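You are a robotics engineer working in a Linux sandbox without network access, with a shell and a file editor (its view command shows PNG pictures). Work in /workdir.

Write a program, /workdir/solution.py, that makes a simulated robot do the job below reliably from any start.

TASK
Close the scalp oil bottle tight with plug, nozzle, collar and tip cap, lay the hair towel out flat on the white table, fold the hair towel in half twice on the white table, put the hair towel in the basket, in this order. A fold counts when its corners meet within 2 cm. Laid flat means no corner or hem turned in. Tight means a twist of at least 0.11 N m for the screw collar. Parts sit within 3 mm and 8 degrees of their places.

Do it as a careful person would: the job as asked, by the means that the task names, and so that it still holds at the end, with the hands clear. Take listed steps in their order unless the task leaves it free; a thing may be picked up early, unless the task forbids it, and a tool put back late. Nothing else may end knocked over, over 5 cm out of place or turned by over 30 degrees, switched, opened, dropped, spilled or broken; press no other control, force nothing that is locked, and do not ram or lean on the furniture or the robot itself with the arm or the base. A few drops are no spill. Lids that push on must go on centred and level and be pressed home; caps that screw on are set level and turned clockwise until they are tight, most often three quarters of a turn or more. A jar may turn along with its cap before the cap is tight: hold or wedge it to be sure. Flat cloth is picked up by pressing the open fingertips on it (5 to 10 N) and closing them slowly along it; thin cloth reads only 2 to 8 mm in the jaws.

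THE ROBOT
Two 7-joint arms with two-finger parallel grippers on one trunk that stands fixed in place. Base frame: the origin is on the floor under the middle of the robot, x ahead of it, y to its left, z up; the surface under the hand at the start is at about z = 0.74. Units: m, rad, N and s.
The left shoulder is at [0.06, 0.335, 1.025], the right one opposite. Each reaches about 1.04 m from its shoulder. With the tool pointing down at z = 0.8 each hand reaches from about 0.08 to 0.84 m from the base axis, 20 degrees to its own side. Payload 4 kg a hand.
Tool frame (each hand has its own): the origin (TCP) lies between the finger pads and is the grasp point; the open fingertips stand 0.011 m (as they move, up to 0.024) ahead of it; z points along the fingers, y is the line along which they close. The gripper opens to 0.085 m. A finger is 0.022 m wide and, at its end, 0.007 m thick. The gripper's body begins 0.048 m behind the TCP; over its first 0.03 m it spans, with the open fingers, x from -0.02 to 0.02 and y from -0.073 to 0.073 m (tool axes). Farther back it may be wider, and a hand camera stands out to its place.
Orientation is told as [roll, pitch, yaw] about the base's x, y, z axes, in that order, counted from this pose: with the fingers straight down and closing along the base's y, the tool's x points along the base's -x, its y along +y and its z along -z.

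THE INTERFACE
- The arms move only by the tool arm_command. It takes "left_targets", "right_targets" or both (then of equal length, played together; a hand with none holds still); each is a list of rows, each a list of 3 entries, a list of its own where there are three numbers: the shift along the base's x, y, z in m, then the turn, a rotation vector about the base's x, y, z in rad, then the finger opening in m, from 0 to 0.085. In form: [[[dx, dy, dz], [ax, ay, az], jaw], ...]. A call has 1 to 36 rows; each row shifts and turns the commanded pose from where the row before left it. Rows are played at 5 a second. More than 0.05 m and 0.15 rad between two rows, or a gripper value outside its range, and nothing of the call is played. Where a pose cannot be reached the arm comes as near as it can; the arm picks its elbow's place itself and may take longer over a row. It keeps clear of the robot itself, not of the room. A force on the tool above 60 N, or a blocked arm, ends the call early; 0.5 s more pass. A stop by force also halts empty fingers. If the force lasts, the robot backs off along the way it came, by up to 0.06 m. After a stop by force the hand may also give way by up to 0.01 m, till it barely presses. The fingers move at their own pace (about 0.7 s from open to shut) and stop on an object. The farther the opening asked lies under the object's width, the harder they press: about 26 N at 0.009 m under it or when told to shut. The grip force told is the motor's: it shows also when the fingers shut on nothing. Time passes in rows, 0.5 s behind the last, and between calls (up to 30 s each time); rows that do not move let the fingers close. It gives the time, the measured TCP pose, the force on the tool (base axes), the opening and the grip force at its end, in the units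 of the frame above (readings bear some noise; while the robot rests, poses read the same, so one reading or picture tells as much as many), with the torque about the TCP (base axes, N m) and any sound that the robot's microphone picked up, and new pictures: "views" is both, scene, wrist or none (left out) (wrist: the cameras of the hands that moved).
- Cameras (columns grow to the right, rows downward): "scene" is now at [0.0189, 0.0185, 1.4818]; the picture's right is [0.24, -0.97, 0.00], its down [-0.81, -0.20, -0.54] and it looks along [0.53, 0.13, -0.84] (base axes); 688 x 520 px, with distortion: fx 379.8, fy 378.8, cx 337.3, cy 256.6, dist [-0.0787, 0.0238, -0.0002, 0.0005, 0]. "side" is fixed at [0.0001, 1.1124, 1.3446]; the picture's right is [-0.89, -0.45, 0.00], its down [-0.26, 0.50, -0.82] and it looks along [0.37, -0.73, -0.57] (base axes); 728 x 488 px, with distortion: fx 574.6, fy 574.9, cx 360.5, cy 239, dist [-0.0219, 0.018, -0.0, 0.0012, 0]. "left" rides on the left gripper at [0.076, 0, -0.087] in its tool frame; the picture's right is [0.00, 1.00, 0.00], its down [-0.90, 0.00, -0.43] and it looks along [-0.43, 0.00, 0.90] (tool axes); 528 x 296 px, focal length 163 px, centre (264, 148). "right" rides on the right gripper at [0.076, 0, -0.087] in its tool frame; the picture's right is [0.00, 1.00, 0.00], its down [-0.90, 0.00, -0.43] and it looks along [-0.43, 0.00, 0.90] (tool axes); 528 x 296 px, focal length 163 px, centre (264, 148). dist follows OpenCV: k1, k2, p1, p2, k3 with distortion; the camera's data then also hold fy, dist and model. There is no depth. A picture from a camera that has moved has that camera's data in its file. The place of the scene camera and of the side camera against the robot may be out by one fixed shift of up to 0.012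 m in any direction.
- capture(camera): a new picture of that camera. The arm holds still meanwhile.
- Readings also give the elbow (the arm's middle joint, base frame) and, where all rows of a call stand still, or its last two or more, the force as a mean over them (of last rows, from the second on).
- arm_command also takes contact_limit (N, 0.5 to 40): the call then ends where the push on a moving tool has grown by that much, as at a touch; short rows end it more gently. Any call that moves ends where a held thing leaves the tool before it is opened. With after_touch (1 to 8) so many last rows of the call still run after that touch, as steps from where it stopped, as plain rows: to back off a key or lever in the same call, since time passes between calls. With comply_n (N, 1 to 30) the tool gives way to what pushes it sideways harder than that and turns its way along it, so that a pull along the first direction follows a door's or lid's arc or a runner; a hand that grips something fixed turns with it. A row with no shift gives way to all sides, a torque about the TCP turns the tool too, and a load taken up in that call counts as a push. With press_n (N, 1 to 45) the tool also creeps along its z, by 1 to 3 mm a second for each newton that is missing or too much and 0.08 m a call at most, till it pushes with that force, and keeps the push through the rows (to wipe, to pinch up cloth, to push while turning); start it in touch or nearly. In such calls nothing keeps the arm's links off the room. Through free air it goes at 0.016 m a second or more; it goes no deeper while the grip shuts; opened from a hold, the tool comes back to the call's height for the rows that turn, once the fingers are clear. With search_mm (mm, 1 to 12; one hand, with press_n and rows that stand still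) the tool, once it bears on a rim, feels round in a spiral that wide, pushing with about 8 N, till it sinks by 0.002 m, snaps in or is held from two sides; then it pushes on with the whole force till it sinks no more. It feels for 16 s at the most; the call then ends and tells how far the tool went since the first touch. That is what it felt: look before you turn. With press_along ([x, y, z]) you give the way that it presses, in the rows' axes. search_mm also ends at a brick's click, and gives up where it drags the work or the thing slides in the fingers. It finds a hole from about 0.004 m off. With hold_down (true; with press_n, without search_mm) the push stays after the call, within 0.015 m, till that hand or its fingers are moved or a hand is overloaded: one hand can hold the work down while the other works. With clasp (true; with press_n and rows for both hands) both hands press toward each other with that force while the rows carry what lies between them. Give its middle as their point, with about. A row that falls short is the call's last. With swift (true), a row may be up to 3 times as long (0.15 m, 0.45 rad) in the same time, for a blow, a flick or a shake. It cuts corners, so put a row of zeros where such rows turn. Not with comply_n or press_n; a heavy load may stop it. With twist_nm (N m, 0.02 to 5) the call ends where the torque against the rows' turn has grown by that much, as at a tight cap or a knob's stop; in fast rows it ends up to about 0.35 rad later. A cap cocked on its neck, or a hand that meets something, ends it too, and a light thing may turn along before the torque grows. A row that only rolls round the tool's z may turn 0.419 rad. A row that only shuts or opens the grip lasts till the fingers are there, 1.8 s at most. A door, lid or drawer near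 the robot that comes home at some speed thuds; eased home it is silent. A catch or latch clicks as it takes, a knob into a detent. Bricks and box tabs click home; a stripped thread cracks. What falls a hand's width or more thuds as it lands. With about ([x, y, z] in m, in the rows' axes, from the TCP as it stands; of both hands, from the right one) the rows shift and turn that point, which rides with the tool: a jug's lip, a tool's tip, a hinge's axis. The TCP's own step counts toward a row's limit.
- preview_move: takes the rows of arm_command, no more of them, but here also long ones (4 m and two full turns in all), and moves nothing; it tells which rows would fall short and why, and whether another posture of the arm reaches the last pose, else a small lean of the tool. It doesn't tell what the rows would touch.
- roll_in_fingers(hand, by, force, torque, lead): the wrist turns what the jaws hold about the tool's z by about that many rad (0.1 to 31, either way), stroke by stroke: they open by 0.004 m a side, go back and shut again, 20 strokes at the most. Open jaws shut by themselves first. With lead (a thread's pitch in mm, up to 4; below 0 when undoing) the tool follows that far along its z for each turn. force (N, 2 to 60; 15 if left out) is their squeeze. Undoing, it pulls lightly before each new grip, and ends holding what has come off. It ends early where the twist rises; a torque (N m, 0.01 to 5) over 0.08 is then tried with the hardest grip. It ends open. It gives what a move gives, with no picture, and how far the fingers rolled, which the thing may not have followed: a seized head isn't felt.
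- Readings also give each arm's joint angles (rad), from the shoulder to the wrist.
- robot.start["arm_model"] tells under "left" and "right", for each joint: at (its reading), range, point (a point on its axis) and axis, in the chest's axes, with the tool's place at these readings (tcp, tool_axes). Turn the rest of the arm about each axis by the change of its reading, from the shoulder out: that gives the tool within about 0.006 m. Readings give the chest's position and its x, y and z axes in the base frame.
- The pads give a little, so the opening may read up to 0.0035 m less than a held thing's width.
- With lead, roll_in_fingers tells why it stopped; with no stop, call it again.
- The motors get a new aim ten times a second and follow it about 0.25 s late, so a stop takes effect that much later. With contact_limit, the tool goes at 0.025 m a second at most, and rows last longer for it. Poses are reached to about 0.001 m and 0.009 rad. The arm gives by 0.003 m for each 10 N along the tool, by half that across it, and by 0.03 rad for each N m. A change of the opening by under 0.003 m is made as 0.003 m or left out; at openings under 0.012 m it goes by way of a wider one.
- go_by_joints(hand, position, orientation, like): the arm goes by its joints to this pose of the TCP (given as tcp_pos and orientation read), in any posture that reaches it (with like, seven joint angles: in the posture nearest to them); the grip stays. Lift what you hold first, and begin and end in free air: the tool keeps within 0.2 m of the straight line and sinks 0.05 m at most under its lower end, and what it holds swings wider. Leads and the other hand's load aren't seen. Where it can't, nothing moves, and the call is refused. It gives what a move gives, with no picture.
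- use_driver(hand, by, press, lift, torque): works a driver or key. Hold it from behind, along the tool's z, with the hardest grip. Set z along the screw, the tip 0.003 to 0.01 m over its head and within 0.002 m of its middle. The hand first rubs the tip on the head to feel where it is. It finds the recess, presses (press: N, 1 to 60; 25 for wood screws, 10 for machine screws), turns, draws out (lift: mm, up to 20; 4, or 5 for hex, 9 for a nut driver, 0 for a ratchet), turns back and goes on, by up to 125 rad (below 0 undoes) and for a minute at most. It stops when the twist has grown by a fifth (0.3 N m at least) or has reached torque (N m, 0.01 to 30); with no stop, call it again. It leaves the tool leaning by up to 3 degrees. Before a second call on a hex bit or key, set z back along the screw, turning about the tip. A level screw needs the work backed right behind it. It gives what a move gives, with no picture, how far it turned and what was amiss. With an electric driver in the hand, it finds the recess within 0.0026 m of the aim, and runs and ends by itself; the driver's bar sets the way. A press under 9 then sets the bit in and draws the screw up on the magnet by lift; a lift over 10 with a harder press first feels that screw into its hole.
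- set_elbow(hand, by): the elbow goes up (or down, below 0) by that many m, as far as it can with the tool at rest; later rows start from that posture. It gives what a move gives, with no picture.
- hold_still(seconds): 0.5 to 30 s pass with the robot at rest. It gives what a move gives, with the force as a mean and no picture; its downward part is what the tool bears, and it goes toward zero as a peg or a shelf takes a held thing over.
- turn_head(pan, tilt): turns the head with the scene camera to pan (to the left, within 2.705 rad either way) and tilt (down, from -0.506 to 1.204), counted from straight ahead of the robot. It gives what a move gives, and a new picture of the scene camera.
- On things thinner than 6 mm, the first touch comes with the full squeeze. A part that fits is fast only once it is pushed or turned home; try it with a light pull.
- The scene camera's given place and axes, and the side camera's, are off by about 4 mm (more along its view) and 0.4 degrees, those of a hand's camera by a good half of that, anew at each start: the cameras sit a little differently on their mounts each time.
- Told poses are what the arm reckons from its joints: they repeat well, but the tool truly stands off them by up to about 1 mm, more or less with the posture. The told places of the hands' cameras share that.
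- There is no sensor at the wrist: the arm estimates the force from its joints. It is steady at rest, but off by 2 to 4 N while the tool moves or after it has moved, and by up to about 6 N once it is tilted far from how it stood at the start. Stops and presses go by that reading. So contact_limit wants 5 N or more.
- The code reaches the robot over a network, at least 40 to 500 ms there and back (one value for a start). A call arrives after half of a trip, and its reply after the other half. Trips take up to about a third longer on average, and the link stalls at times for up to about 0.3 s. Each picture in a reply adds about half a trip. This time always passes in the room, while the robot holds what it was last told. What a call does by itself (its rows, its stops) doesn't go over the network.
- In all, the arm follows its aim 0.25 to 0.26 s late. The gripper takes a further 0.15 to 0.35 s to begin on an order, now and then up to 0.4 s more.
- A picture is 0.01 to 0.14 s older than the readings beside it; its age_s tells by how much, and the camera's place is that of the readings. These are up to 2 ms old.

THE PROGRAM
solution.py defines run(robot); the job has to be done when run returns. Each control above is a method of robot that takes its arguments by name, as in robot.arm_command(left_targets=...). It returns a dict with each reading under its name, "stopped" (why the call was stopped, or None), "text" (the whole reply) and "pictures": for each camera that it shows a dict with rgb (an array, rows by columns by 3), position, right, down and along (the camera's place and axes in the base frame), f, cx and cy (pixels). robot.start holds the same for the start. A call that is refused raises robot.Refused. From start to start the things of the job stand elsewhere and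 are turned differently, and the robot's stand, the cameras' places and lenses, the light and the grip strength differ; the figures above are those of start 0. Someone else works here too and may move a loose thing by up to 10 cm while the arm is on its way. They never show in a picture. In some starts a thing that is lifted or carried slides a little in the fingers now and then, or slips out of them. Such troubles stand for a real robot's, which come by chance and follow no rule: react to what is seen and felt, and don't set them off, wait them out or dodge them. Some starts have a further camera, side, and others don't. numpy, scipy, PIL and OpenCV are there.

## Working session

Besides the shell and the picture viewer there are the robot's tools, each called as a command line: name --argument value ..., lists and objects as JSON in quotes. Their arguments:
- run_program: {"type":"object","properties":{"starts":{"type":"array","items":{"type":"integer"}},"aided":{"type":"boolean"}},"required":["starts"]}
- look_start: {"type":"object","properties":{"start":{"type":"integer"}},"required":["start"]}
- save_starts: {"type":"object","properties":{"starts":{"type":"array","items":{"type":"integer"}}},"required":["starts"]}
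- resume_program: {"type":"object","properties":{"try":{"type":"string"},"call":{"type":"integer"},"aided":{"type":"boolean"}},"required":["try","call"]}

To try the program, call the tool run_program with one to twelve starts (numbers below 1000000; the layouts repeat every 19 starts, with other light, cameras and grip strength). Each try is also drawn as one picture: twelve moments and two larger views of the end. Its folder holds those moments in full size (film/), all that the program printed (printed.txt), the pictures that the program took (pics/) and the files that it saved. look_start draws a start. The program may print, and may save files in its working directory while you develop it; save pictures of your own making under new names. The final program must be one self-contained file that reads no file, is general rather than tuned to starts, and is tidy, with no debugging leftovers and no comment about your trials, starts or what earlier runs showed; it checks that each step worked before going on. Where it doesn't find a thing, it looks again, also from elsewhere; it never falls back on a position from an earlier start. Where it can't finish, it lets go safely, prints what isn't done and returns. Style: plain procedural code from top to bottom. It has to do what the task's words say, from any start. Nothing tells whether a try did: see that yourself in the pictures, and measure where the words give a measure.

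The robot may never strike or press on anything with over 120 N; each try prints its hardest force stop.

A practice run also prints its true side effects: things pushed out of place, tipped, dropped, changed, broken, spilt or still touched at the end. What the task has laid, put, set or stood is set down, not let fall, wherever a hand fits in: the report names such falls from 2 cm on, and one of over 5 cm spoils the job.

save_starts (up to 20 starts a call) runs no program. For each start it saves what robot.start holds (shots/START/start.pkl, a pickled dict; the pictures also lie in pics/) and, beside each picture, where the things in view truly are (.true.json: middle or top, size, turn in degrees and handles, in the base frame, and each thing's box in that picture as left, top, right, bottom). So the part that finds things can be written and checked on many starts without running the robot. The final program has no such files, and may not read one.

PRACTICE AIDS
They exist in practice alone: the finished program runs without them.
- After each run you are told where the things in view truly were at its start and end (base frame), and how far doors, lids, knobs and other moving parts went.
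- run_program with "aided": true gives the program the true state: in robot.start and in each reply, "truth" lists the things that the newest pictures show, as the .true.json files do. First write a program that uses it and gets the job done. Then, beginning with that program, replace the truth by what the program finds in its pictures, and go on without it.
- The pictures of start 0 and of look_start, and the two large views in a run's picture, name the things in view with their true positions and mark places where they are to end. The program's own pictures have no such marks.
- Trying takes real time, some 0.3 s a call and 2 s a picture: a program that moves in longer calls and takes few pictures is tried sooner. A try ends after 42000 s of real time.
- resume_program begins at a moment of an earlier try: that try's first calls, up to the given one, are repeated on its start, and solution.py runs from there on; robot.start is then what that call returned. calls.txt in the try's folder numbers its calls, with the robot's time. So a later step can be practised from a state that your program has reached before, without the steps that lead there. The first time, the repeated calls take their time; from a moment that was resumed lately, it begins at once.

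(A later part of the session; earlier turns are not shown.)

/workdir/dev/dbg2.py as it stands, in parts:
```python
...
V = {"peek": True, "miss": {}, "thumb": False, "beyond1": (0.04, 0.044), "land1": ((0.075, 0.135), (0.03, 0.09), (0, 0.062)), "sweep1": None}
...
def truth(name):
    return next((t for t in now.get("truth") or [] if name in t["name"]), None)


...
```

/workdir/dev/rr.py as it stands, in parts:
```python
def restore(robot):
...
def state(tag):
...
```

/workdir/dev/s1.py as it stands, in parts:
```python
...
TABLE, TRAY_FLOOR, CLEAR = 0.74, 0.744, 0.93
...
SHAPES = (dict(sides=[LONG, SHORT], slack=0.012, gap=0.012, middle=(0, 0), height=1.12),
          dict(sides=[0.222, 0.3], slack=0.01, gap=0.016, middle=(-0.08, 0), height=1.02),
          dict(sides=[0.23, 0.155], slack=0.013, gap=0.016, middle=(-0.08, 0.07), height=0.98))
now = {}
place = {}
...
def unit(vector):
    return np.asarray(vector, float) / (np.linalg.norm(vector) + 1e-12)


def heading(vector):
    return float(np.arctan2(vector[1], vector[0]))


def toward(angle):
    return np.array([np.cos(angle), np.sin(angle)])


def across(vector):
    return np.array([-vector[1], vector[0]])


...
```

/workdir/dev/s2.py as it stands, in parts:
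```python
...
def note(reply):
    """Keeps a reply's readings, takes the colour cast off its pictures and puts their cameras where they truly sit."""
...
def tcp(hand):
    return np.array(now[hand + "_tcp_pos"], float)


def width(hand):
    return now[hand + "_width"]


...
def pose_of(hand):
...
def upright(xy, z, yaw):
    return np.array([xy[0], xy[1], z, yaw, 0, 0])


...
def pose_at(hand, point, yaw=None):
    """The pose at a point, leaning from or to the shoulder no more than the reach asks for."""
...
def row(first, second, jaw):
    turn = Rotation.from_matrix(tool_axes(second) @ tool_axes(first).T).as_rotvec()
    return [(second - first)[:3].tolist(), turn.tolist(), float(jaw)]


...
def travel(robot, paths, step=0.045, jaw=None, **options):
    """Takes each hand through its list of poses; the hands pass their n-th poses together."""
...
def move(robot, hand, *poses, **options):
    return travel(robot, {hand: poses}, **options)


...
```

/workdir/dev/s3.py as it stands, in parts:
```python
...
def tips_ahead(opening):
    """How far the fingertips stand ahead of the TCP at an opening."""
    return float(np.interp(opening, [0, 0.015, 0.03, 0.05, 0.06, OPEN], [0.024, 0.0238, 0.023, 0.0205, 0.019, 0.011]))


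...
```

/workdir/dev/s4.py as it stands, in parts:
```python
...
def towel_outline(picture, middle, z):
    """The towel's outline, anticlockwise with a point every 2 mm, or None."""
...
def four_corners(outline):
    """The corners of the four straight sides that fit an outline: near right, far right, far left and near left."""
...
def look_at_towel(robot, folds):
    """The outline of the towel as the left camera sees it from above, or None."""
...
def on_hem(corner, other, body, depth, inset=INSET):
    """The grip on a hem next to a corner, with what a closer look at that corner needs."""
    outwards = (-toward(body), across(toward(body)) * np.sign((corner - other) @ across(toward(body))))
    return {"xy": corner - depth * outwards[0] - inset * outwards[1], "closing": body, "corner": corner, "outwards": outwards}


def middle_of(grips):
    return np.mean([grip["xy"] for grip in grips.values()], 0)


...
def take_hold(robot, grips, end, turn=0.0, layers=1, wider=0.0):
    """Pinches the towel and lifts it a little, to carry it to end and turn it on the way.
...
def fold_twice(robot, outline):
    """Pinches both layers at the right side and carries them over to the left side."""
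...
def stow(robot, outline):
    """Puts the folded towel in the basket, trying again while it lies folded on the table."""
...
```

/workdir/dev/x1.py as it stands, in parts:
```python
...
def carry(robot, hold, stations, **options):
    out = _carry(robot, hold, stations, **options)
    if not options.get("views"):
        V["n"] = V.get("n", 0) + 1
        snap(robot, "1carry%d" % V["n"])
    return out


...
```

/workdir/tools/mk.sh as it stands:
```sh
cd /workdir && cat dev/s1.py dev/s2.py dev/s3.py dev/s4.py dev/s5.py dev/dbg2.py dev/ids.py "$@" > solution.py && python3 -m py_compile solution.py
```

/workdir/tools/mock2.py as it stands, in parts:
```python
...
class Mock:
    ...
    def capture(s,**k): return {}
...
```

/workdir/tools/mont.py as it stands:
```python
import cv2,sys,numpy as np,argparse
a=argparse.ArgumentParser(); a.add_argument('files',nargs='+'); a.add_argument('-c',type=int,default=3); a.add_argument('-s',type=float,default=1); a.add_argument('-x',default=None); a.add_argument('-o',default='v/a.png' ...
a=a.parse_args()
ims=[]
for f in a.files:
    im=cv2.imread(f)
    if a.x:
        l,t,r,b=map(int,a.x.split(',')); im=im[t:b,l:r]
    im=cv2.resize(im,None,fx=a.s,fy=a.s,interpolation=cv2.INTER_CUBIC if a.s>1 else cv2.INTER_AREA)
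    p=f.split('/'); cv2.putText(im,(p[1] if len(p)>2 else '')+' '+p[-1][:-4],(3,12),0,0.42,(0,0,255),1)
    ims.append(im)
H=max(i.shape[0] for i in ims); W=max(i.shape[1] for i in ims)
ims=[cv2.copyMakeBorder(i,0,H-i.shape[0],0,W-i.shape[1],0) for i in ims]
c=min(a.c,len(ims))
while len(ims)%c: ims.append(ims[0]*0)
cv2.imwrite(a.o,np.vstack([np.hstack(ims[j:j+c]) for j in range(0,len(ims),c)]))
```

View /workdir/v/a.png

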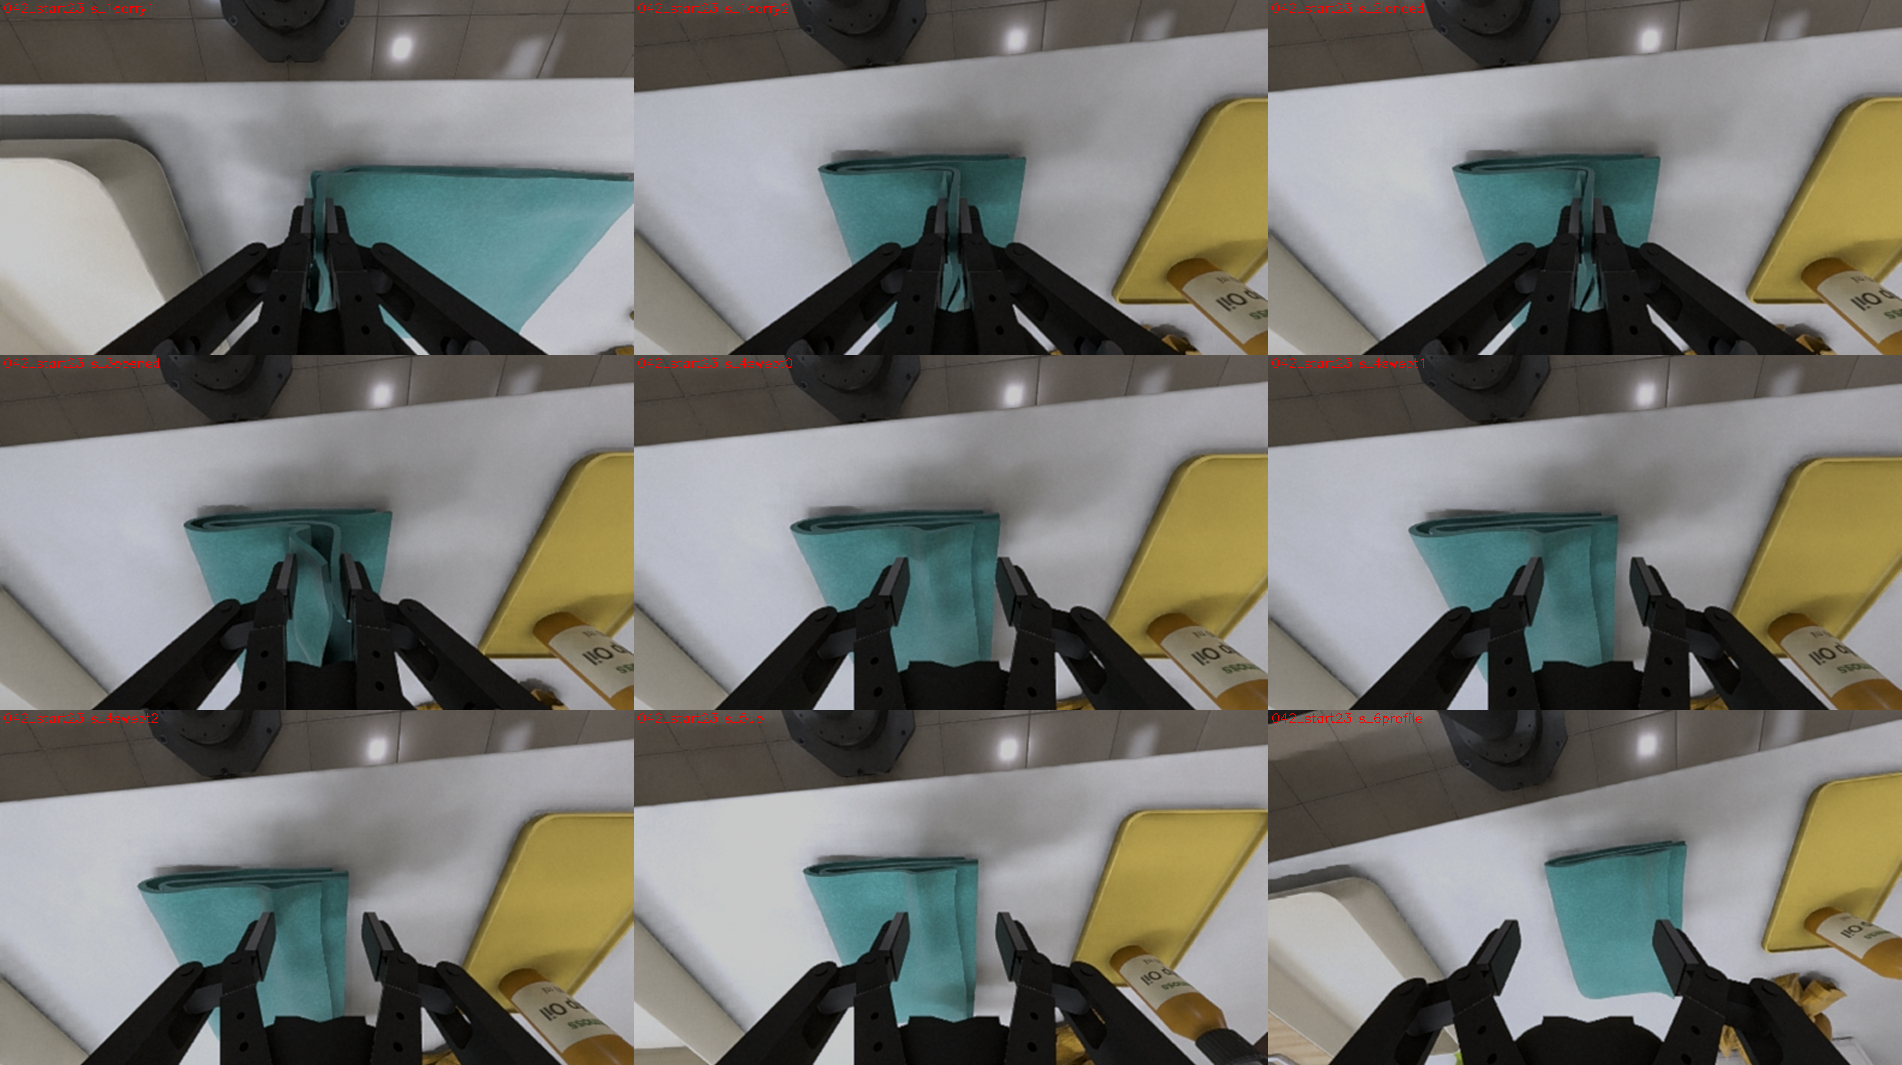

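```bash
cd /workdir
cat > dev/x3.py <<'E'


V.update(basket=(0.495, -0.138), order=[2, 1, 0, 3])


def true_corner():
    c = np.array(truth("hair towel")["own_corners"])[V["order"]]
    return np.array([c[:, 0].min(), c[:, 1].max()]), c[0, 2] - 0.003


def view(robot, hand, tag, corner, yaw):
    move(robot, hand, upright(corner + [0.02, -0.03] + 0.03 * toward(yaw), TABLE + 0.1, yaw), jaw=0.06, views="wrist")
    cv2.imwrite("s_%s.png" % tag, now["pictures"][hand]["rgb"].clip(0, 255).astype(np.uint8)[..., ::-1])
    state(tag)


def stroke(robot, hand, tag, out, side, h, yaw, vyaw):
    corner, floor = true_corner()
    out, side = np.array(out, float), np.array(side, float)
    a, b = corner - 0.02 * side - 0.095 * out, corner - 0.02 * side + 0.0 * out
    z = floor + h + tips_ahead(0)
    move(robot, hand, upright(a, TABLE + 0.1, yaw), jaw=0)
    move(robot, hand, upright(a, z + 0.01, yaw), step=0.02)
    move(robot, hand, upright(a, z, yaw), upright(b, z, yaw), upright(b, z + 0.03, yaw), step=0.008)
    view(robot, hand, tag, corner, vyaw)


def do_job(robot):
    restore(robot)
    outline = towel_outline(now["pictures"]["left"], place["towel"] + SHAPES[1]["middle"], TABLE + 0.008)
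    fold_twice(robot, outline)
    outline = look_at_towel(robot, 2)
    state("F2")
    view(robot, "left", "0", true_corner()[0], -np.pi)
    for h in (0.026, 0.022):
        stroke(robot, "left", "1y%d" % (h * 1000), (0, 1), (-1, 0), h, -np.pi, -np.pi)
    outline = look_at_towel(robot, 2)
    state("F2")
    stow(robot, outline)
    state("END")
    view(robot, "right", "2", true_corner()[0], -np.pi / 2)
    for h in (0.026, 0.022, 0.018):
        stroke(robot, "right", "3x%d" % (h * 1000), (-1, 0), (0, 1), h, -np.pi / 2, -np.pi / 2)
    return 4
E
sh tools/mk.sh dev/rr.py dev/x3.py
```

```text
(no output)
```

resume_program --try "041_start23" --call 153 --aided true

```text
start 23: the program ran to its end; ended at 574 s after 46 calls; force stops 0; side effects: none; picture: runs/045_start23/film.png
truly, at the start (base frame, m): scalp oil bottle middle [0.518, 0.526, 0.794], turned -94.0 degrees; nozzle middle [0.446, 0.501, 0.763], turned -94.0 degrees; drip plug middle [0.451, 0.559, 0.753], turned -94.0 degrees; screw collar middle [0.385, 0.508, 0.753], turned -94.0 degrees; tip cap middle [0.391, 0.564, 0.752], turned -94.0 degrees; hair towel middle [0.529, 0.214, 0.766], its own corners [[0.596, 0.286, 0.743], [0.527, 0.228, 0.743], [0.398, 0.289, 0.743], [0.573, 0.166, 0.783]], 20% lying open; white table top [0.665, 0.222, 0.74], turned 90.0 degrees; towel basket top [0.495, -0.138, 0.744], turned -90.0 degrees; basket middle [0.495, -0.138, 0.762], turned -90.0 degrees; small yellow tray middle [0.459, 0.53, 0.745], turned -94.0 degrees
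truly, at the end (base frame, m): scalp oil bottle middle [0.519, 0.526, 0.794], turned -101.0 degrees; nozzle middle [0.519, 0.526, 0.865], turned -159.0 degrees; screw collar middle [0.519, 0.526, 0.843], turned 129.0 degrees; tip cap middle [0.519, 0.526, 0.883], turned -92.0 degrees; hair towel middle [0.364, -0.126, 0.761], its own corners [[0.287, -0.081, 0.767], [0.289, -0.078, 0.756], [0.292, -0.091, 0.747], [0.288, -0.102, 0.768]], 22% lying open; white table top [0.665, 0.222, 0.74], turned 90.0 degrees; towel basket top [0.438, -0.134, 0.744], turned -88.0 degrees; basket middle [0.438, -0.134, 0.762], turned -88.0 degrees; small yellow tray middle [0.458, 0.53, 0.745], turned -94.0 degrees; yellow t-shirt middle [0.722, 0.483, 0.772], its own corners (two of the hem, then the upper outer ends) [[0.801, 0.488, 0.741], [0.729, 0.479, 0.741], [0.673, 0.581, 0.741], [0.777, 0.406, 0.741]], the middle of its top edge [0.638, 0.506, 0.745], 21% lying open; mini blender base middle [0.739, -0.053, 0.782], turned -90.0 degrees
F2 L1 [373, 333] x [1, 5, 7] y [12, 8, -10] z [3, 8, 18, 21] = 23 top 0.775
0 L1 [373, 333] x [1, 5, 7] y [12, 8, -10] z [3, 8, 18, 21] = 23 top 0.775
1y26 L1 [373, 333] x [1, 5, 7] y [12, 8, -10] z [3, 8, 18, 21] = 23 top 0.775
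1y22 L1 [373, 333] x [1, 5, 8] y [12, 8, -8] z [3, 8, 18, 21] = 21 top 0.775
F2 L1 [373, 333] x [1, 5, 8] y [12, 8, -8] z [3, 8, 18, 21] = 21 top 0.775
END L1 [394, -74] x [-7, -7, -6] y [12, 9, -10] z [7, 10, 23, 27] = 22 top 0.778
2 L1 [394, -74] x [-7, -7, -6] y [12, 9, -10] z [7, 10, 23, 27] = 22 top 0.778
3x26 L1 [385, -78] x [-8, -7, -10] y [13, 10, -12] z [7, 11, 21, 25] = 25 top 0.78
3x22 L1 [341, -90] x [2, -1, -1] y [13, 11, -10] z [7, 11, 22, 25] = 23 top 0.792
3x18 L1 [292, -91] x [-3, -5, -4] y [13, 10, -11] z [7, 16, 27, 28] = 24 top 0.814
The job is done.
```

```bash
cd /workdir; python3 tools/mont.py runs/045_start23/s_*.png -c 3 -s 1.6 -x 100,40,440,296; cat runs/045_start23/log.txt | cut -c1-260 | tail -30
```

```text
carry 471.2 [([0.56, 0.091, 0.786, -3.157, 0.003, 0.002], 0.0084, [1.0, 2.0, -2.2]), ([0.386, 0.094, 0.79, -0.01, 0.0, 0.009], 0.0055, [-0.1, 1.7, 2.3])]
carry 473.8 [([0.56, 0.192, 0.864, -3.152, -0.005, 0.007], 0.0084, [1.2, 1.0, -2.2]), ([0.387, 0.194, 0.865, -0.019, -0.005, -0.001], 0.0055, [-0.4, 2.7, 1.5])]
   carried 473.8 [[365, 193, 875], [376, 345, 748], [374, 334, 743], [373, 193, 856]] 0.3 top 0.875
   gaps [ 3.  13.  -4.   2.5] [600.7 327.8]
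   gaps [ 1.5 -2.5  3.  -5. ] [373.2 345.8]
AIM [0.4858 0.2799] -0.074
carry 476.6 [([0.572, 0.272, 0.801, -3.22, 0.002, -0.002], 0.0087, [1.0, 1.0, -1.2]), ([0.399, 0.288, 0.8, -0.086, -0.004, -0.003], 0.0055, [1.0, 3.1, 1.9])]
SHORT 479.2 left [0.573, 0.332, 0.801, -3.229, 0.002, -0.0] [-0.0, -0.02, -0.0, 0.009, -0.002, -0.002] [-0.112, 0.775, -0.237, 1.587, 0.23, 0.806, -0.143] right hand out of reach, approached as far as the arm can: row 4 (row 4: joint 4 at its end (1 is at the 
SHORT 479.2 right [0.4, 0.348, 0.8, -0.086, -0.002, -0.003] [-0.001, -0.03, -0.0, 0.0, 0.006, -0.002] [1.087, 1.463, -0.785, 0.019, 0.785, 1.662, 1.957] right hand out of reach, approached as far as the arm can: row 4 (row 4: joint 4 at its end (1 is at the sh
SHORT 480.2 left [0.572, 0.312, 0.901, -3.22, -0.0, -0.002] [0.0, 0.0, -0.05, 0.0, 0.002, -0.0] [-0.136, 0.7, -0.281, 1.545, 0.229, 0.927, -0.141] right hand out of reach, approached as far as the arm can: row 2 (row 2: joint 4 at its end (1 is at the shoulder
SHORT 480.2 right [0.399, 0.318, 0.9, -0.086, 0.004, -0.004] [-0.001, -0.003, -0.067, -0.0, 0.008, 0.003] [1.082, 1.415, -0.782, 0.021, 0.777, 1.7, 1.958] right hand out of reach, approached as far as the arm can: row 2 (row 2: joint 4 at its end (1 is at the 
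   look 1 485.5 [[378, 341, 758], [374, 345, 748], [373, 333, 743], [380, 323, 761]] 0.28 top 0.775
   quad [[369, 185], [599, 186], [604, 329], [377, 344]] tips [([0.37, 0.185], 1.56), ([0.596, 0.192], 1.86), ([0.606, 0.321], 1.72), ([0.378, 0.34], 1.69)] hems []
   look 2 508.7 [[378, 341, 758], [374, 345, 748], [373, 333, 743], [381, 325, 761]] 0.28 top 0.775
   quad [[369, 185], [598, 186], [606, 329], [377, 344]] tips [([0.37, 0.186], 1.56), ([0.596, 0.192], 1.84), ([0.608, 0.319], 1.74), ([0.378, 0.342], 1.64)] hems []
   look 3 511.2 [[378, 341, 758], [374, 345, 748], [373, 333, 743], [381, 325, 761]] 0.28 top 0.775
   quad [[366, 173], [597, 172], [596, 260], [370, 260]] tips [([0.374, 0.181], 1.89), ([0.595, 0.179], 1.73), ([0.595, 0.26], 1.59), ([0.375, 0.259], 1.77)] hems []
shape? 2 [0.231 0.088 0.225 0.087] 0.0117
   in basket? (np.float64(0.2830000000000007), np.False_)
   dish (0.31, 0.23) (array([ 0.495, -0.138]), np.float64(0.0)) 0.78
   gaps [2.5 0.5 0.  0. ] [375.  344.8]
pinched t 522.6 r 506 r [0.4256, 0.2712, 0.7727, -1.626, -0.0034, -0.2252] F [-1.4, 0.7, 15.9] w 0.0144 25.5
SHORT 524.5 right [0.417, 0.267, 0.795, -1.626, 0.0, -0.0] [-0.002, -0.004, -0.012, 0.003, -0.007, 0.004] [0.88, 1.26, -0.609, 0.634, 0.59, 1.36, 0.284]
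carry 524.5 [([0.415, 0.264, 0.783, -1.623, -0.007, 0.004], 0.0137, [-1.7, 0.1, 2.8])]
carry 530.2 [([0.621, -0.139, 1.014, -1.574, -0.004, 0.005], 0.0137, [1.2, 1.6, 1.5])]
carry 537.1 [([0.436, -0.139, 0.791, -1.573, 0.003, -0.002], 0.0137, [1.6, 1.9, 3.8])]
   look 4 543.2 [[387, -65, 763], [387, -62, 750], [394, -74, 747], [388, -84, 767]] 0.26 top 0.778
   quad [[385, -219], [606, -218], [610, -69], [386, -66]] tips [([0.388, -0.219], 1.62), ([0.603, -0.209], 1.87), ([0.609, -0.075], 1.7), ([0.39, -0.068], 1.73)] hems []
shape? 2 [0.221 0.149 0.224 0.153] 0.0088
   in basket? (np.float64(-0.033000000000000265), np.True_)
```

View /workdir/v/a.png

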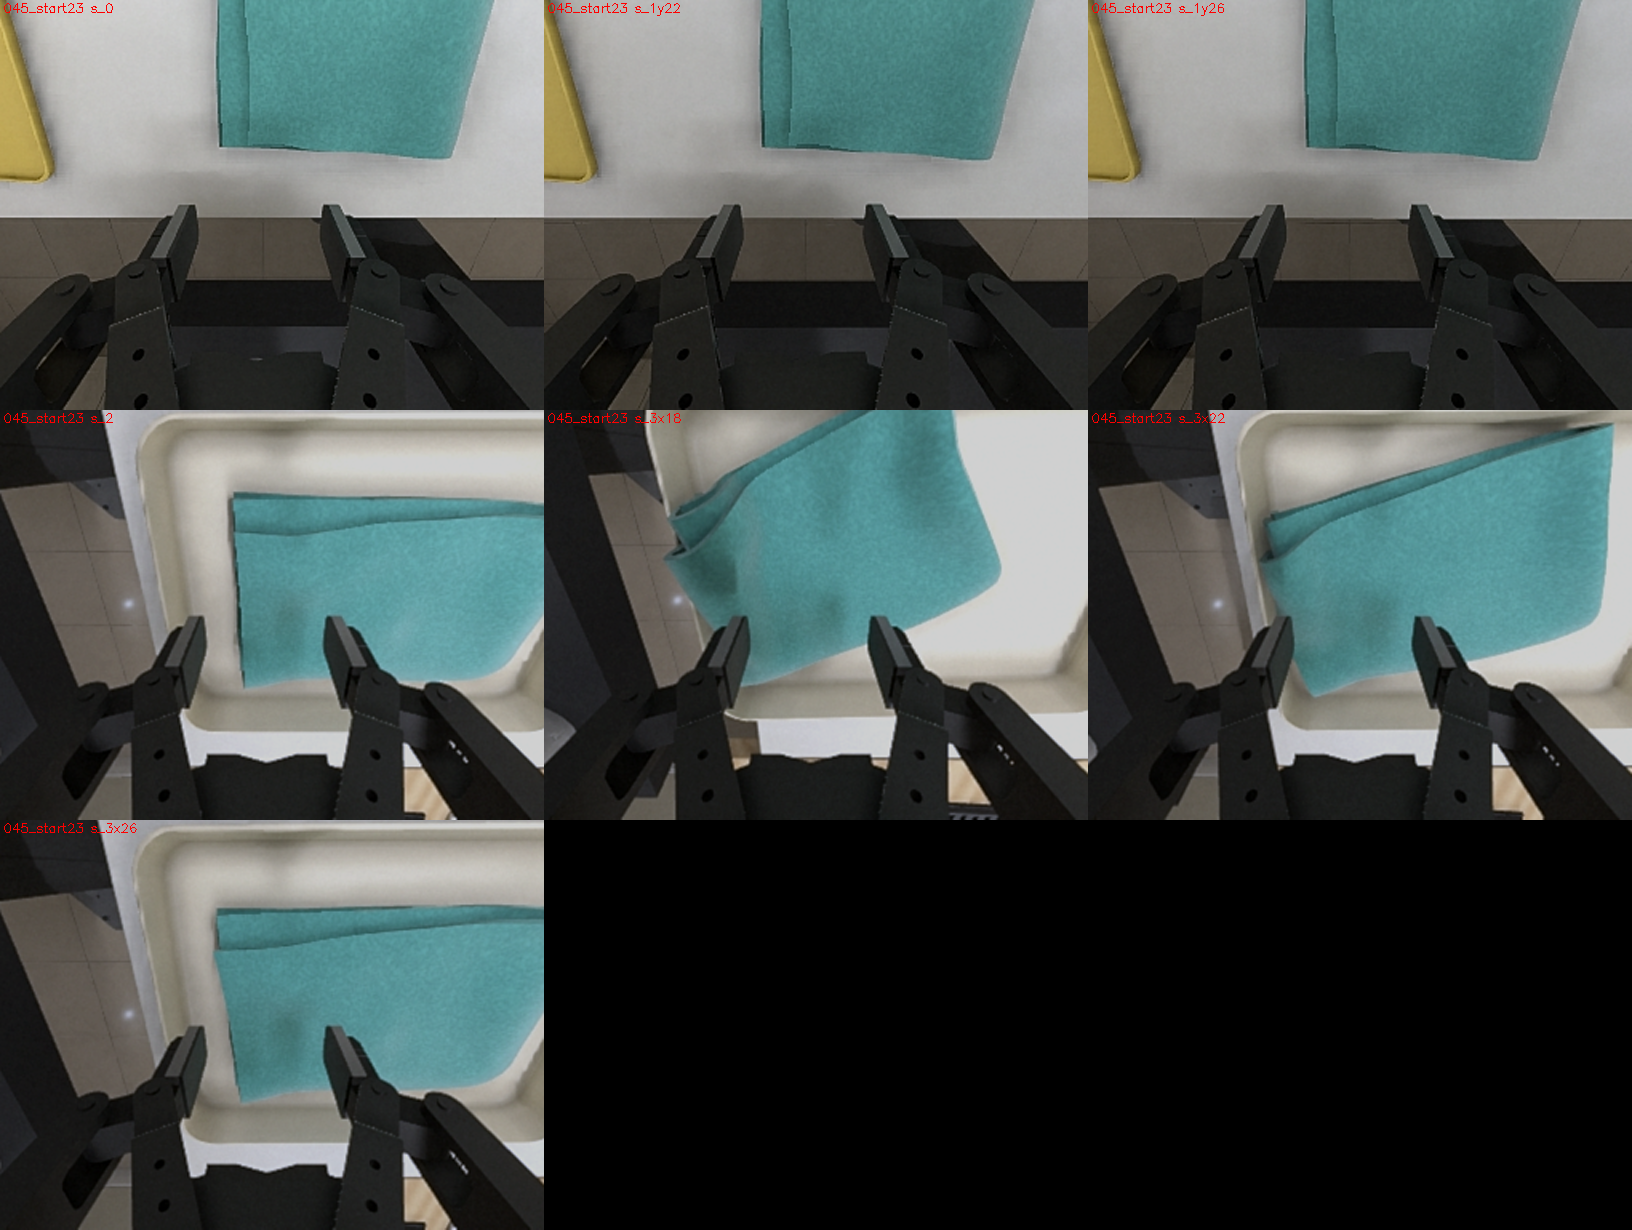

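```bash
cd /workdir
python3 tools/t30.py 041
cat > dev/x4.py <<'E'


V.update(basket=(0.495, -0.138), order=[2, 1, 0, 3])
_play = play


def shot(robot, tag):
    note(robot.capture(camera="right"))
    cv2.imwrite("s_%s.png" % tag, now["pictures"]["right"]["rgb"].clip(0, 255).astype(np.uint8)[..., ::-1])
    c = np.array(truth("hair towel")["own_corners"])[V["order"]] * 1000 - [0, 0, 740]
    t = tcp("right") * 1000
    w = width("right") * 1000
    print(tag, "L1", c[0, :2].round().astype(int).tolist(), "L3", c[2].round().astype(int).tolist(), "L4", c[3].round().astype(int).tolist(), "faces %.0f %.0f tipz %.1f x %.0f" % (t[1] - w / 2, t[1] + w / 2, t[2] - 740 - 1000 * tips_ahead(w / 1000), t[0]), "F", now["right_force"][1:])


def play(robot, rows, views="none", **options):
    if "press_n" not in options:
        return _play(robot, rows, views, **options)
    n = len(rows["right"])
    cuts = [0, 6, 9, 12, 15, 18, n]
    shot(robot, "p00")
    for a, b in zip(cuts, cuts[1:]):
        _play(robot, {hand: own[a:b] for hand, own in rows.items()}, views, hold_down=True, **options)
        shot(robot, "p%02d" % b)
    return now


def do_job(robot):
    restore(robot)
    outline = towel_outline(now["pictures"]["left"], place["towel"] + SHAPES[1]["middle"], TABLE + 0.008)
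    near, far, far_left, near_left = four_corners(outline)
    ahead = across(unit(far - near))
    grips = {"left": on_hem(far, near, heading(ahead), 0.021), "right": on_hem(near, far, heading(ahead), 0.021)}
    hold = take_hold(robot, grips, (near_left + far_left) / 2, layers=2)
    shot(robot, "q1")
    carry(robot, hold, [(middle_of(grips) + 0.025 * ahead, 0.075, 0)], step=0.015)
    shot(robot, "q2")
    return 4
E
sh tools/mk.sh dev/rr.py dev/x4.py
```

```text
20 pre12 lw8.5 | r pinch dx22 dy48 z768 yaw-0.02 lean0.05,-0.01 w7.5 | L3[-22,-2,9] L4[-16,-1,-9] dL1 -4 | tcp-45 y[14,6,-9] z[8,21,22]
23 pre15 lw9.1 | r pinch dx27 dy50 z769 yaw-0.02 lean0.05,-0.01 w8.0 | L3[-17,-1,13] L4[-20,-2,-6] dL1 -4 | tcp-46 y[12,7,-17] z[8,17,22]
29 pre13 lw8.4 | r pinch dx27 dy51 z769 yaw0.00 lean0.05,0.00 w8.0 | L3[-23,-4,10] L4[-16,-3,-10] dL1 -2 | tcp-45 y[11,2,-17] z[9,19,20]
38 pre15 lw7.6 | r pinch dx25 dy49 z769 yaw-0.01 lean0.05,-0.01 w8.4 | L3[-24,-4,10] L4[-17,-4,-19] dL1 -11 | tcp-45 y[15,15,5] z[7,15,25]
40 pre10 lw7.9 | r pinch dx25 dy51 z769 yaw-0.00 lean0.06,0.00 w7.9 | L3[-17,-7,-8] L4[-19,-1,-15] dL1 -10 | tcp-49 y[5,13,-4] z[9,20,20]
43 pre17 lw14.3 | r pinch dx30 dy52 z770 yaw0.01 lean0.06,-0.01 w8.4 | L3[-21,-2,11] L4[-15,-3,-8] dL1 -8 | tcp-45 y[15,18,12] z[8,15,21]
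45 pre13 lw9.0 | r pinch dx29 dy49 z769 yaw-0.01 lean0.05,-0.01 w5.9 | L3[-20,-1,10] L4[-18,-2,-7] dL1 -3 | tcp-44 y[10,9,-12] z[9,17,21]
49 pre14 lw8.4 | r pinch dx28 dy50 z769 yaw-0.03 lean0.05,-0.01 w7.6 | L3[-25,3,12] L4[-16,-1,1] dL1 -4 | tcp-42 y[16,15,-4] z[8,14,21]
52 pre13 lw9.2 | r pinch dx28 dy49 z769 yaw0.00 lean0.06,-0.01 w5.9 | L3[-23,-1,13] L4[-6,-1,0] dL1 -10 | tcp-45 y[12,11,-7] z[9,15,21]
54 pre14 lw8.8 | r pinch dx24 dy49 z769 yaw-0.00 lean0.05,-0.01 w7.6 | L3[-15,1,10] L4[-8,-1,-7] dL1 -12 | tcp-40 y[14,13,-2] z[9,17,21]
55 pre18 lw11.8 | r pinch dx25 dy51 z769 yaw0.01 lean0.06,-0.01 w8.1 | L3[-25,1,12] L4[-19,-3,-13] dL1 -7 | tcp-42 y[13,12,10] z[9,14,24]
56 pre10 lw8.0 | r pinch dx28 dy50 z768 yaw-0.01 lean0.06,-0.00 w6.7 | L3[-22,0,12] L4[-17,-2,-4] dL1 -5 | tcp-50 y[9,15,-3] z[10,16,20]
```

resume_program --try "041_start23" --call 153 --aided true

```text
start 23: the program ran to its end; ended at 491 s after 25 calls; force stops 0; side effects: none; picture: runs/046_start23/film.png
truly, at the start (base frame, m): scalp oil bottle middle [0.518, 0.526, 0.794], turned -94.0 degrees; nozzle middle [0.446, 0.501, 0.763], turned -94.0 degrees; drip plug middle [0.451, 0.559, 0.753], turned -94.0 degrees; screw collar middle [0.385, 0.508, 0.753], turned -94.0 degrees; tip cap middle [0.391, 0.564, 0.752], turned -94.0 degrees; hair towel middle [0.529, 0.214, 0.766], its own corners [[0.596, 0.286, 0.743], [0.527, 0.228, 0.743], [0.398, 0.289, 0.743], [0.573, 0.166, 0.783]], 20% lying open; white table top [0.665, 0.222, 0.74], turned 90.0 degrees; towel basket top [0.495, -0.138, 0.744], turned -90.0 degrees; basket middle [0.495, -0.138, 0.762], turned -90.0 degrees; small yellow tray middle [0.459, 0.53, 0.745], turned -94.0 degrees
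truly, at the end (base frame, m): scalp oil bottle middle [0.519, 0.526, 0.794], turned -101.0 degrees; nozzle middle [0.519, 0.526, 0.865], turned -159.0 degrees; screw collar middle [0.519, 0.526, 0.843], turned 129.0 degrees; tip cap middle [0.519, 0.526, 0.883], turned -92.0 degrees; hair towel middle [0.475, 0.201, 0.749], its own corners [[0.365, 0.19, 0.762], [0.383, 0.348, 0.748], [0.38, 0.337, 0.743], [0.364, 0.148, 0.774]], 41% lying open; white table top [0.665, 0.222, 0.74], turned 90.0 degrees; towel basket top [0.495, -0.138, 0.744], turned -90.0 degrees; mini blender base middle [0.739, -0.053, 0.782], turned -90.0 degrees; basket middle [0.495, -0.138, 0.762], turned -90.0 degrees; leaflet middle [0.924, -0.018, 0.873], turned -90.0 degrees; yellow t-shirt middle [0.722, 0.483, 0.772], its own corners (two of the hem, then the upper outer ends) [[0.801, 0.488, 0.741], [0.729, 0.479, 0.741], [0.673, 0.581, 0.741], [0.777, 0.406, 0.741]], the middle of its top edge [0.638, 0.506, 0.745], 21% lying open; small yellow tray middle [0.458, 0.53, 0.745], turned -94.0 degrees
p00 L1 [363, 338] L3 [358, 59, 9] L4 [362, 44, 8] faces 29 100 tipz 20.8 x 385 F [1.9, 2.5]
p06 L1 [363, 338] L3 [358, 59, 9] L4 [362, 44, 8] faces 30 101 tipz 7.3 x 385 F [1.0, 2.4]
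p09 L1 [367, 336] L3 [358, 60, 9] L4 [363, 47, 9] faces 43 103 tipz 2.5 x 386 F [1.8, 12.0]
p12 L1 [372, 334] L3 [365, 63, 8] L4 [369, 58, 11] faces 55 102 tipz 3.2 x 386 F [3.0, 14.3]
p15 L1 [375, 333] L3 [365, 69, 27] L4 [371, 74, 16] faces 68 101 tipz 3.9 x 386 F [1.2, 14.8]
p18 L1 [375, 333] L3 [366, 76, 32] L4 [371, 83, 17] faces 76 99 tipz 5.0 x 387 F [-1.9, 13.7]
p24 L1 [375, 334] L3 [368, 94, 38] L4 [373, 94, 20] faces 92 98 tipz 5.2 x 388 F [-0.3, 12.7]
q1 L1 [375, 334] L3 [365, 95, 59] L4 [371, 94, 41] faces 92 98 tipz 25.8 x 385 F [0.1, 3.1]
q2 L1 [375, 334] L3 [367, 117, 84] L4 [373, 116, 66] faces 114 120 tipz 51.0 x 387 F [1.2, 1.5]
The job is done.
```

```bash
cd /workdir; python3 tools/mont.py runs/046_start23/s_*.png -c 3 -s 3.2 -x 170,105,360,225
```

```text
(no output)
```

View /workdir/v/a.png

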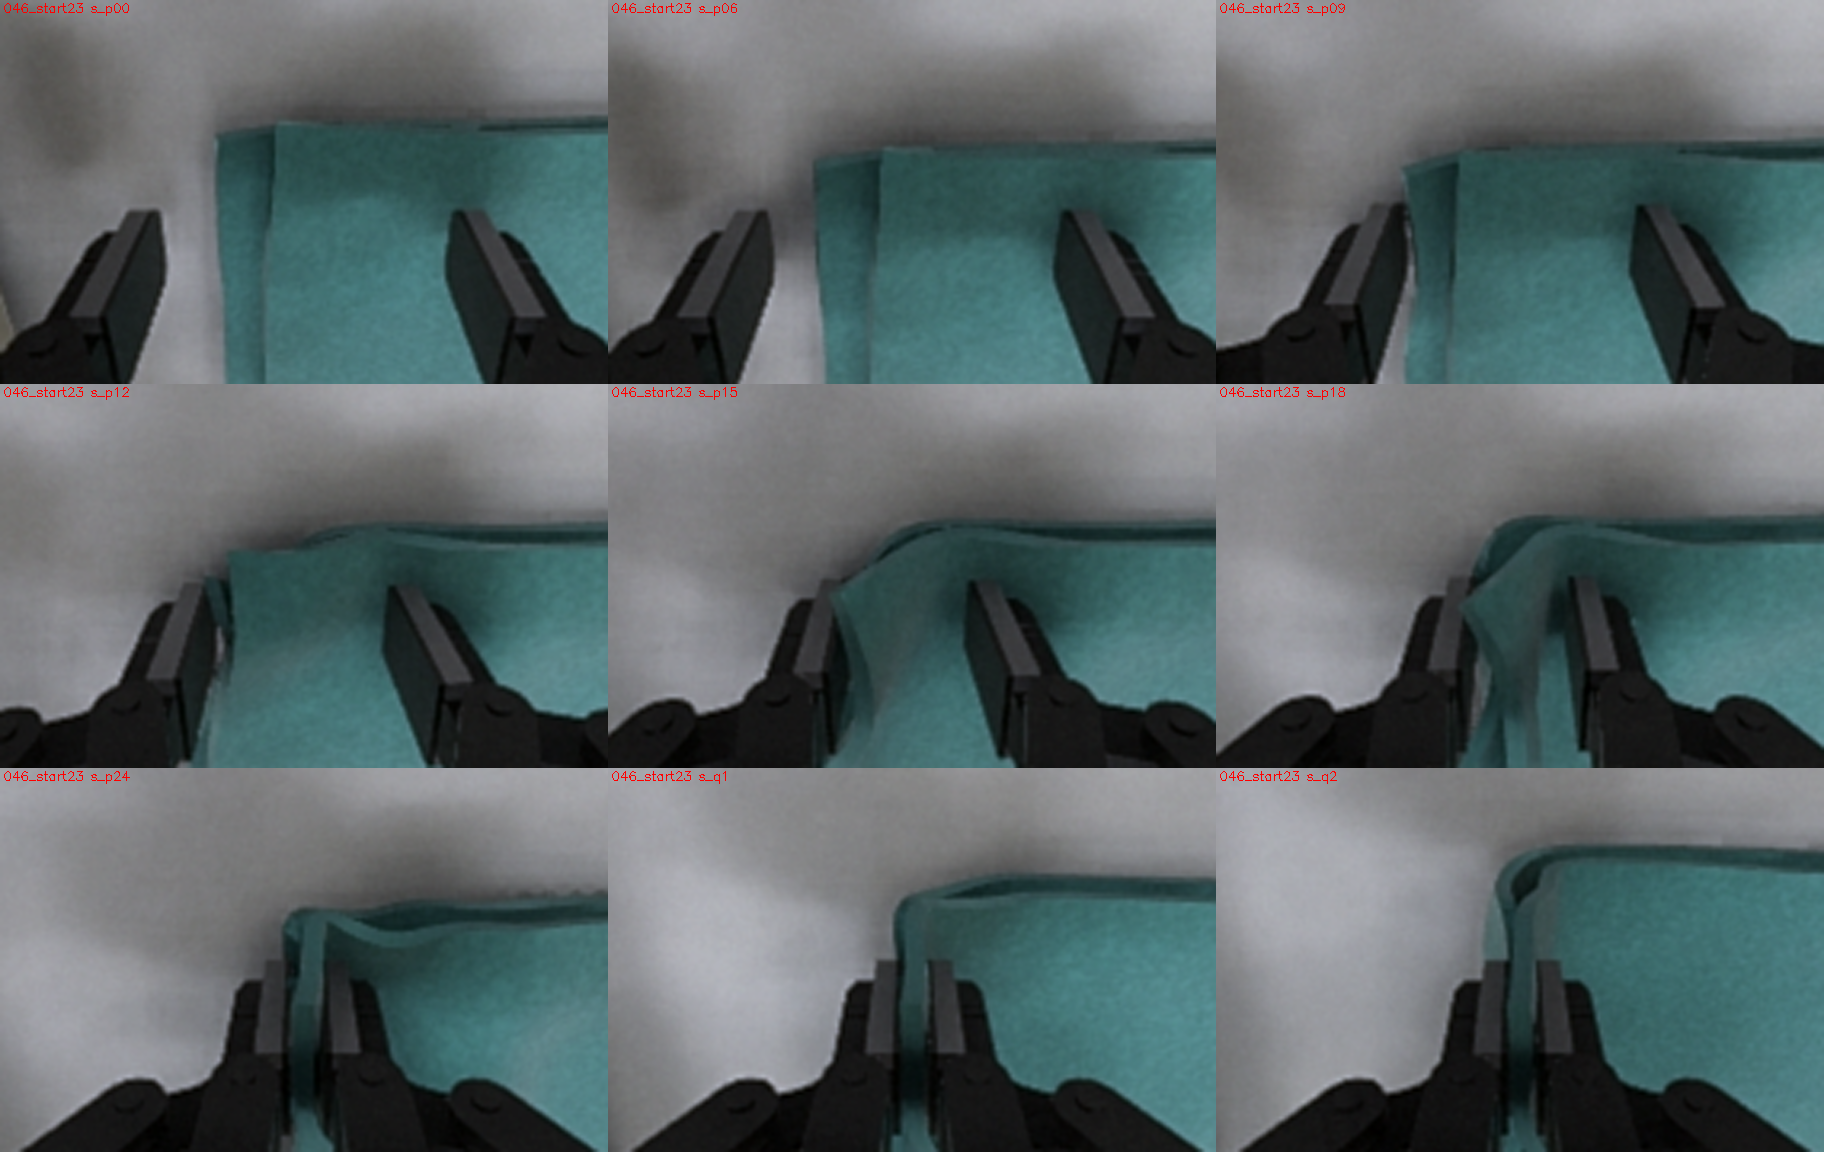

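```bash
cd /workdir
cat > dev/x5.py <<'E'


V.update(basket=(0.495, -0.138), order=[2, 1, 0, 3])
_let_go = let_go


def shot(robot, tag):
    note(robot.capture(camera="right"))
    cv2.imwrite("s_%s.png" % tag, now["pictures"]["right"]["rgb"].clip(0, 255).astype(np.uint8)[..., ::-1])
    c = np.array(truth("hair towel")["own_corners"])[V["order"]] * 1000
    o = np.array([*c[0, :2], 740])
    c, t, w = c - o, tcp("right") * 1000 - o, width("right") * 1000
    print(tag, "L1", o[:2].round().astype(int).tolist(), (c[1:]).round().astype(int).tolist(), "faces %.0f %.0f tipz %.1f x %.0f" % (t[1] - w / 2, t[1] + w / 2, t[2] - 1000 * tips_ahead(w / 1000), t[0]))


def ease(robot, hands, way, gaps, lead):
    poses = {hand: pose_of(hand) for hand in hands}
    rows = {hand: [] for hand in hands}
    for hand in hands:
        at, last = poses[hand], width(hand)
        for gap in gaps:
            goal = pose_at(hand, at[:3] + [*(way * lead * (gap - last)), 0], at[3])
            rows[hand].append(row(at, goal, gap))
            at, last = goal, gap
    play(robot, rows)


def let_go(robot, hands, sweep=None):
    if sweep is None:
        return _let_go(robot, hands)
    shot(robot, "0")
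    for i, gaps in enumerate(([0.014, 0.018], [0.022, 0.026, 0.03], [0.034, 0.038, 0.042], [0.048, 0.054, 0.06])):
        ease(robot, hands, unit(sweep), gaps, 0.7)
        shot(robot, "%d" % (i + 1))
    travel(robot, {hand: [pose_at(hand, tcp(hand) + [*(0.4 * sweep), 0], pose_of(hand)[3])] for hand in hands}, step=0.01)
    shot(robot, "5")
    travel(robot, {hand: [pose_at(hand, tcp(hand) + [0, 0, 0.06], pose_of(hand)[3])] for hand in hands}, step=0.03)
    shot(robot, "6")


def do_job(robot):
    restore(robot)
    outline = towel_outline(now["pictures"]["left"], place["towel"] + SHAPES[1]["middle"], TABLE + 0.008)
    fold_twice(robot, outline)
    return 4
E
sh tools/mk.sh dev/rr.py dev/x5.py
```

```text
(no output)
```

resume_program --try "041_start23" --call 153 --aided true

```text
start 23: the program ran to its end; ended at 491 s after 23 calls; force stops 0; side effects: none; picture: runs/047_start23/film.png
truly, at the start (base frame, m): scalp oil bottle middle [0.518, 0.526, 0.794], turned -94.0 degrees; nozzle middle [0.446, 0.501, 0.763], turned -94.0 degrees; drip plug middle [0.451, 0.559, 0.753], turned -94.0 degrees; screw collar middle [0.385, 0.508, 0.753], turned -94.0 degrees; tip cap middle [0.391, 0.564, 0.752], turned -94.0 degrees; hair towel middle [0.529, 0.214, 0.766], its own corners [[0.596, 0.286, 0.743], [0.527, 0.228, 0.743], [0.398, 0.289, 0.743], [0.573, 0.166, 0.783]], 20% lying open; white table top [0.665, 0.222, 0.74], turned 90.0 degrees; towel basket top [0.495, -0.138, 0.744], turned -90.0 degrees; basket middle [0.495, -0.138, 0.762], turned -90.0 degrees; small yellow tray middle [0.459, 0.53, 0.745], turned -94.0 degrees
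truly, at the end (base frame, m): scalp oil bottle middle [0.519, 0.526, 0.794], turned -101.0 degrees; nozzle middle [0.519, 0.526, 0.865], turned -159.0 degrees; screw collar middle [0.519, 0.526, 0.843], turned 129.0 degrees; tip cap middle [0.519, 0.526, 0.883], turned -92.0 degrees; hair towel middle [0.477, 0.262, 0.752], its own corners [[0.374, 0.343, 0.758], [0.372, 0.348, 0.748], [0.37, 0.336, 0.743], [0.375, 0.32, 0.761]], 28% lying open; white table top [0.665, 0.222, 0.74], turned 90.0 degrees; towel basket top [0.495, -0.138, 0.744], turned -90.0 degrees; yellow t-shirt middle [0.722, 0.483, 0.772], its own corners (two of the hem, then the upper outer ends) [[0.801, 0.488, 0.741], [0.729, 0.479, 0.741], [0.673, 0.581, 0.741], [0.777, 0.406, 0.741]], the middle of its top edge [0.638, 0.506, 0.745], 21% lying open; small yellow tray middle [0.458, 0.53, 0.745], turned -94.0 degrees; leaflet middle [0.924, 0.462, 0.873], turned -90.0 degrees
0 L1 [370, 336] [[2, 12, 8], [6, -45, 73], [9, -47, 54]] faces -49 -43 tipz 35.8 x 26
1 L1 [370, 336] [[2, 12, 8], [7, -34, 65], [8, -37, 50]] faces -47 -29 tipz 35.8 x 27
2 L1 [370, 336] [[2, 12, 8], [11, -20, 58], [11, -26, 44]] faces -45 -15 tipz 36.7 x 26
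3 L1 [370, 336] [[2, 12, 8], [4, 7, 18], [5, -16, 21]] faces -41 1 tipz 38.4 x 27
4 L1 [370, 336] [[2, 12, 8], [4, 7, 18], [5, -16, 21]] faces -38 22 tipz 40.8 x 27
5 L1 [370, 336] [[2, 12, 8], [4, 7, 18], [5, -16, 21]] faces -14 46 tipz 39.8 x 27
6 L1 [370, 336] [[2, 12, 8], [4, 7, 18], [5, -16, 21]] faces -14 46 tipz 100.1 x 27
The job is done.
```

```bash
cd /workdir; python3 tools/mont.py runs/047_start23/s_[0-5].png -c 2 -s 4 -x 130,112,350,222
```

```text
(no output)
```

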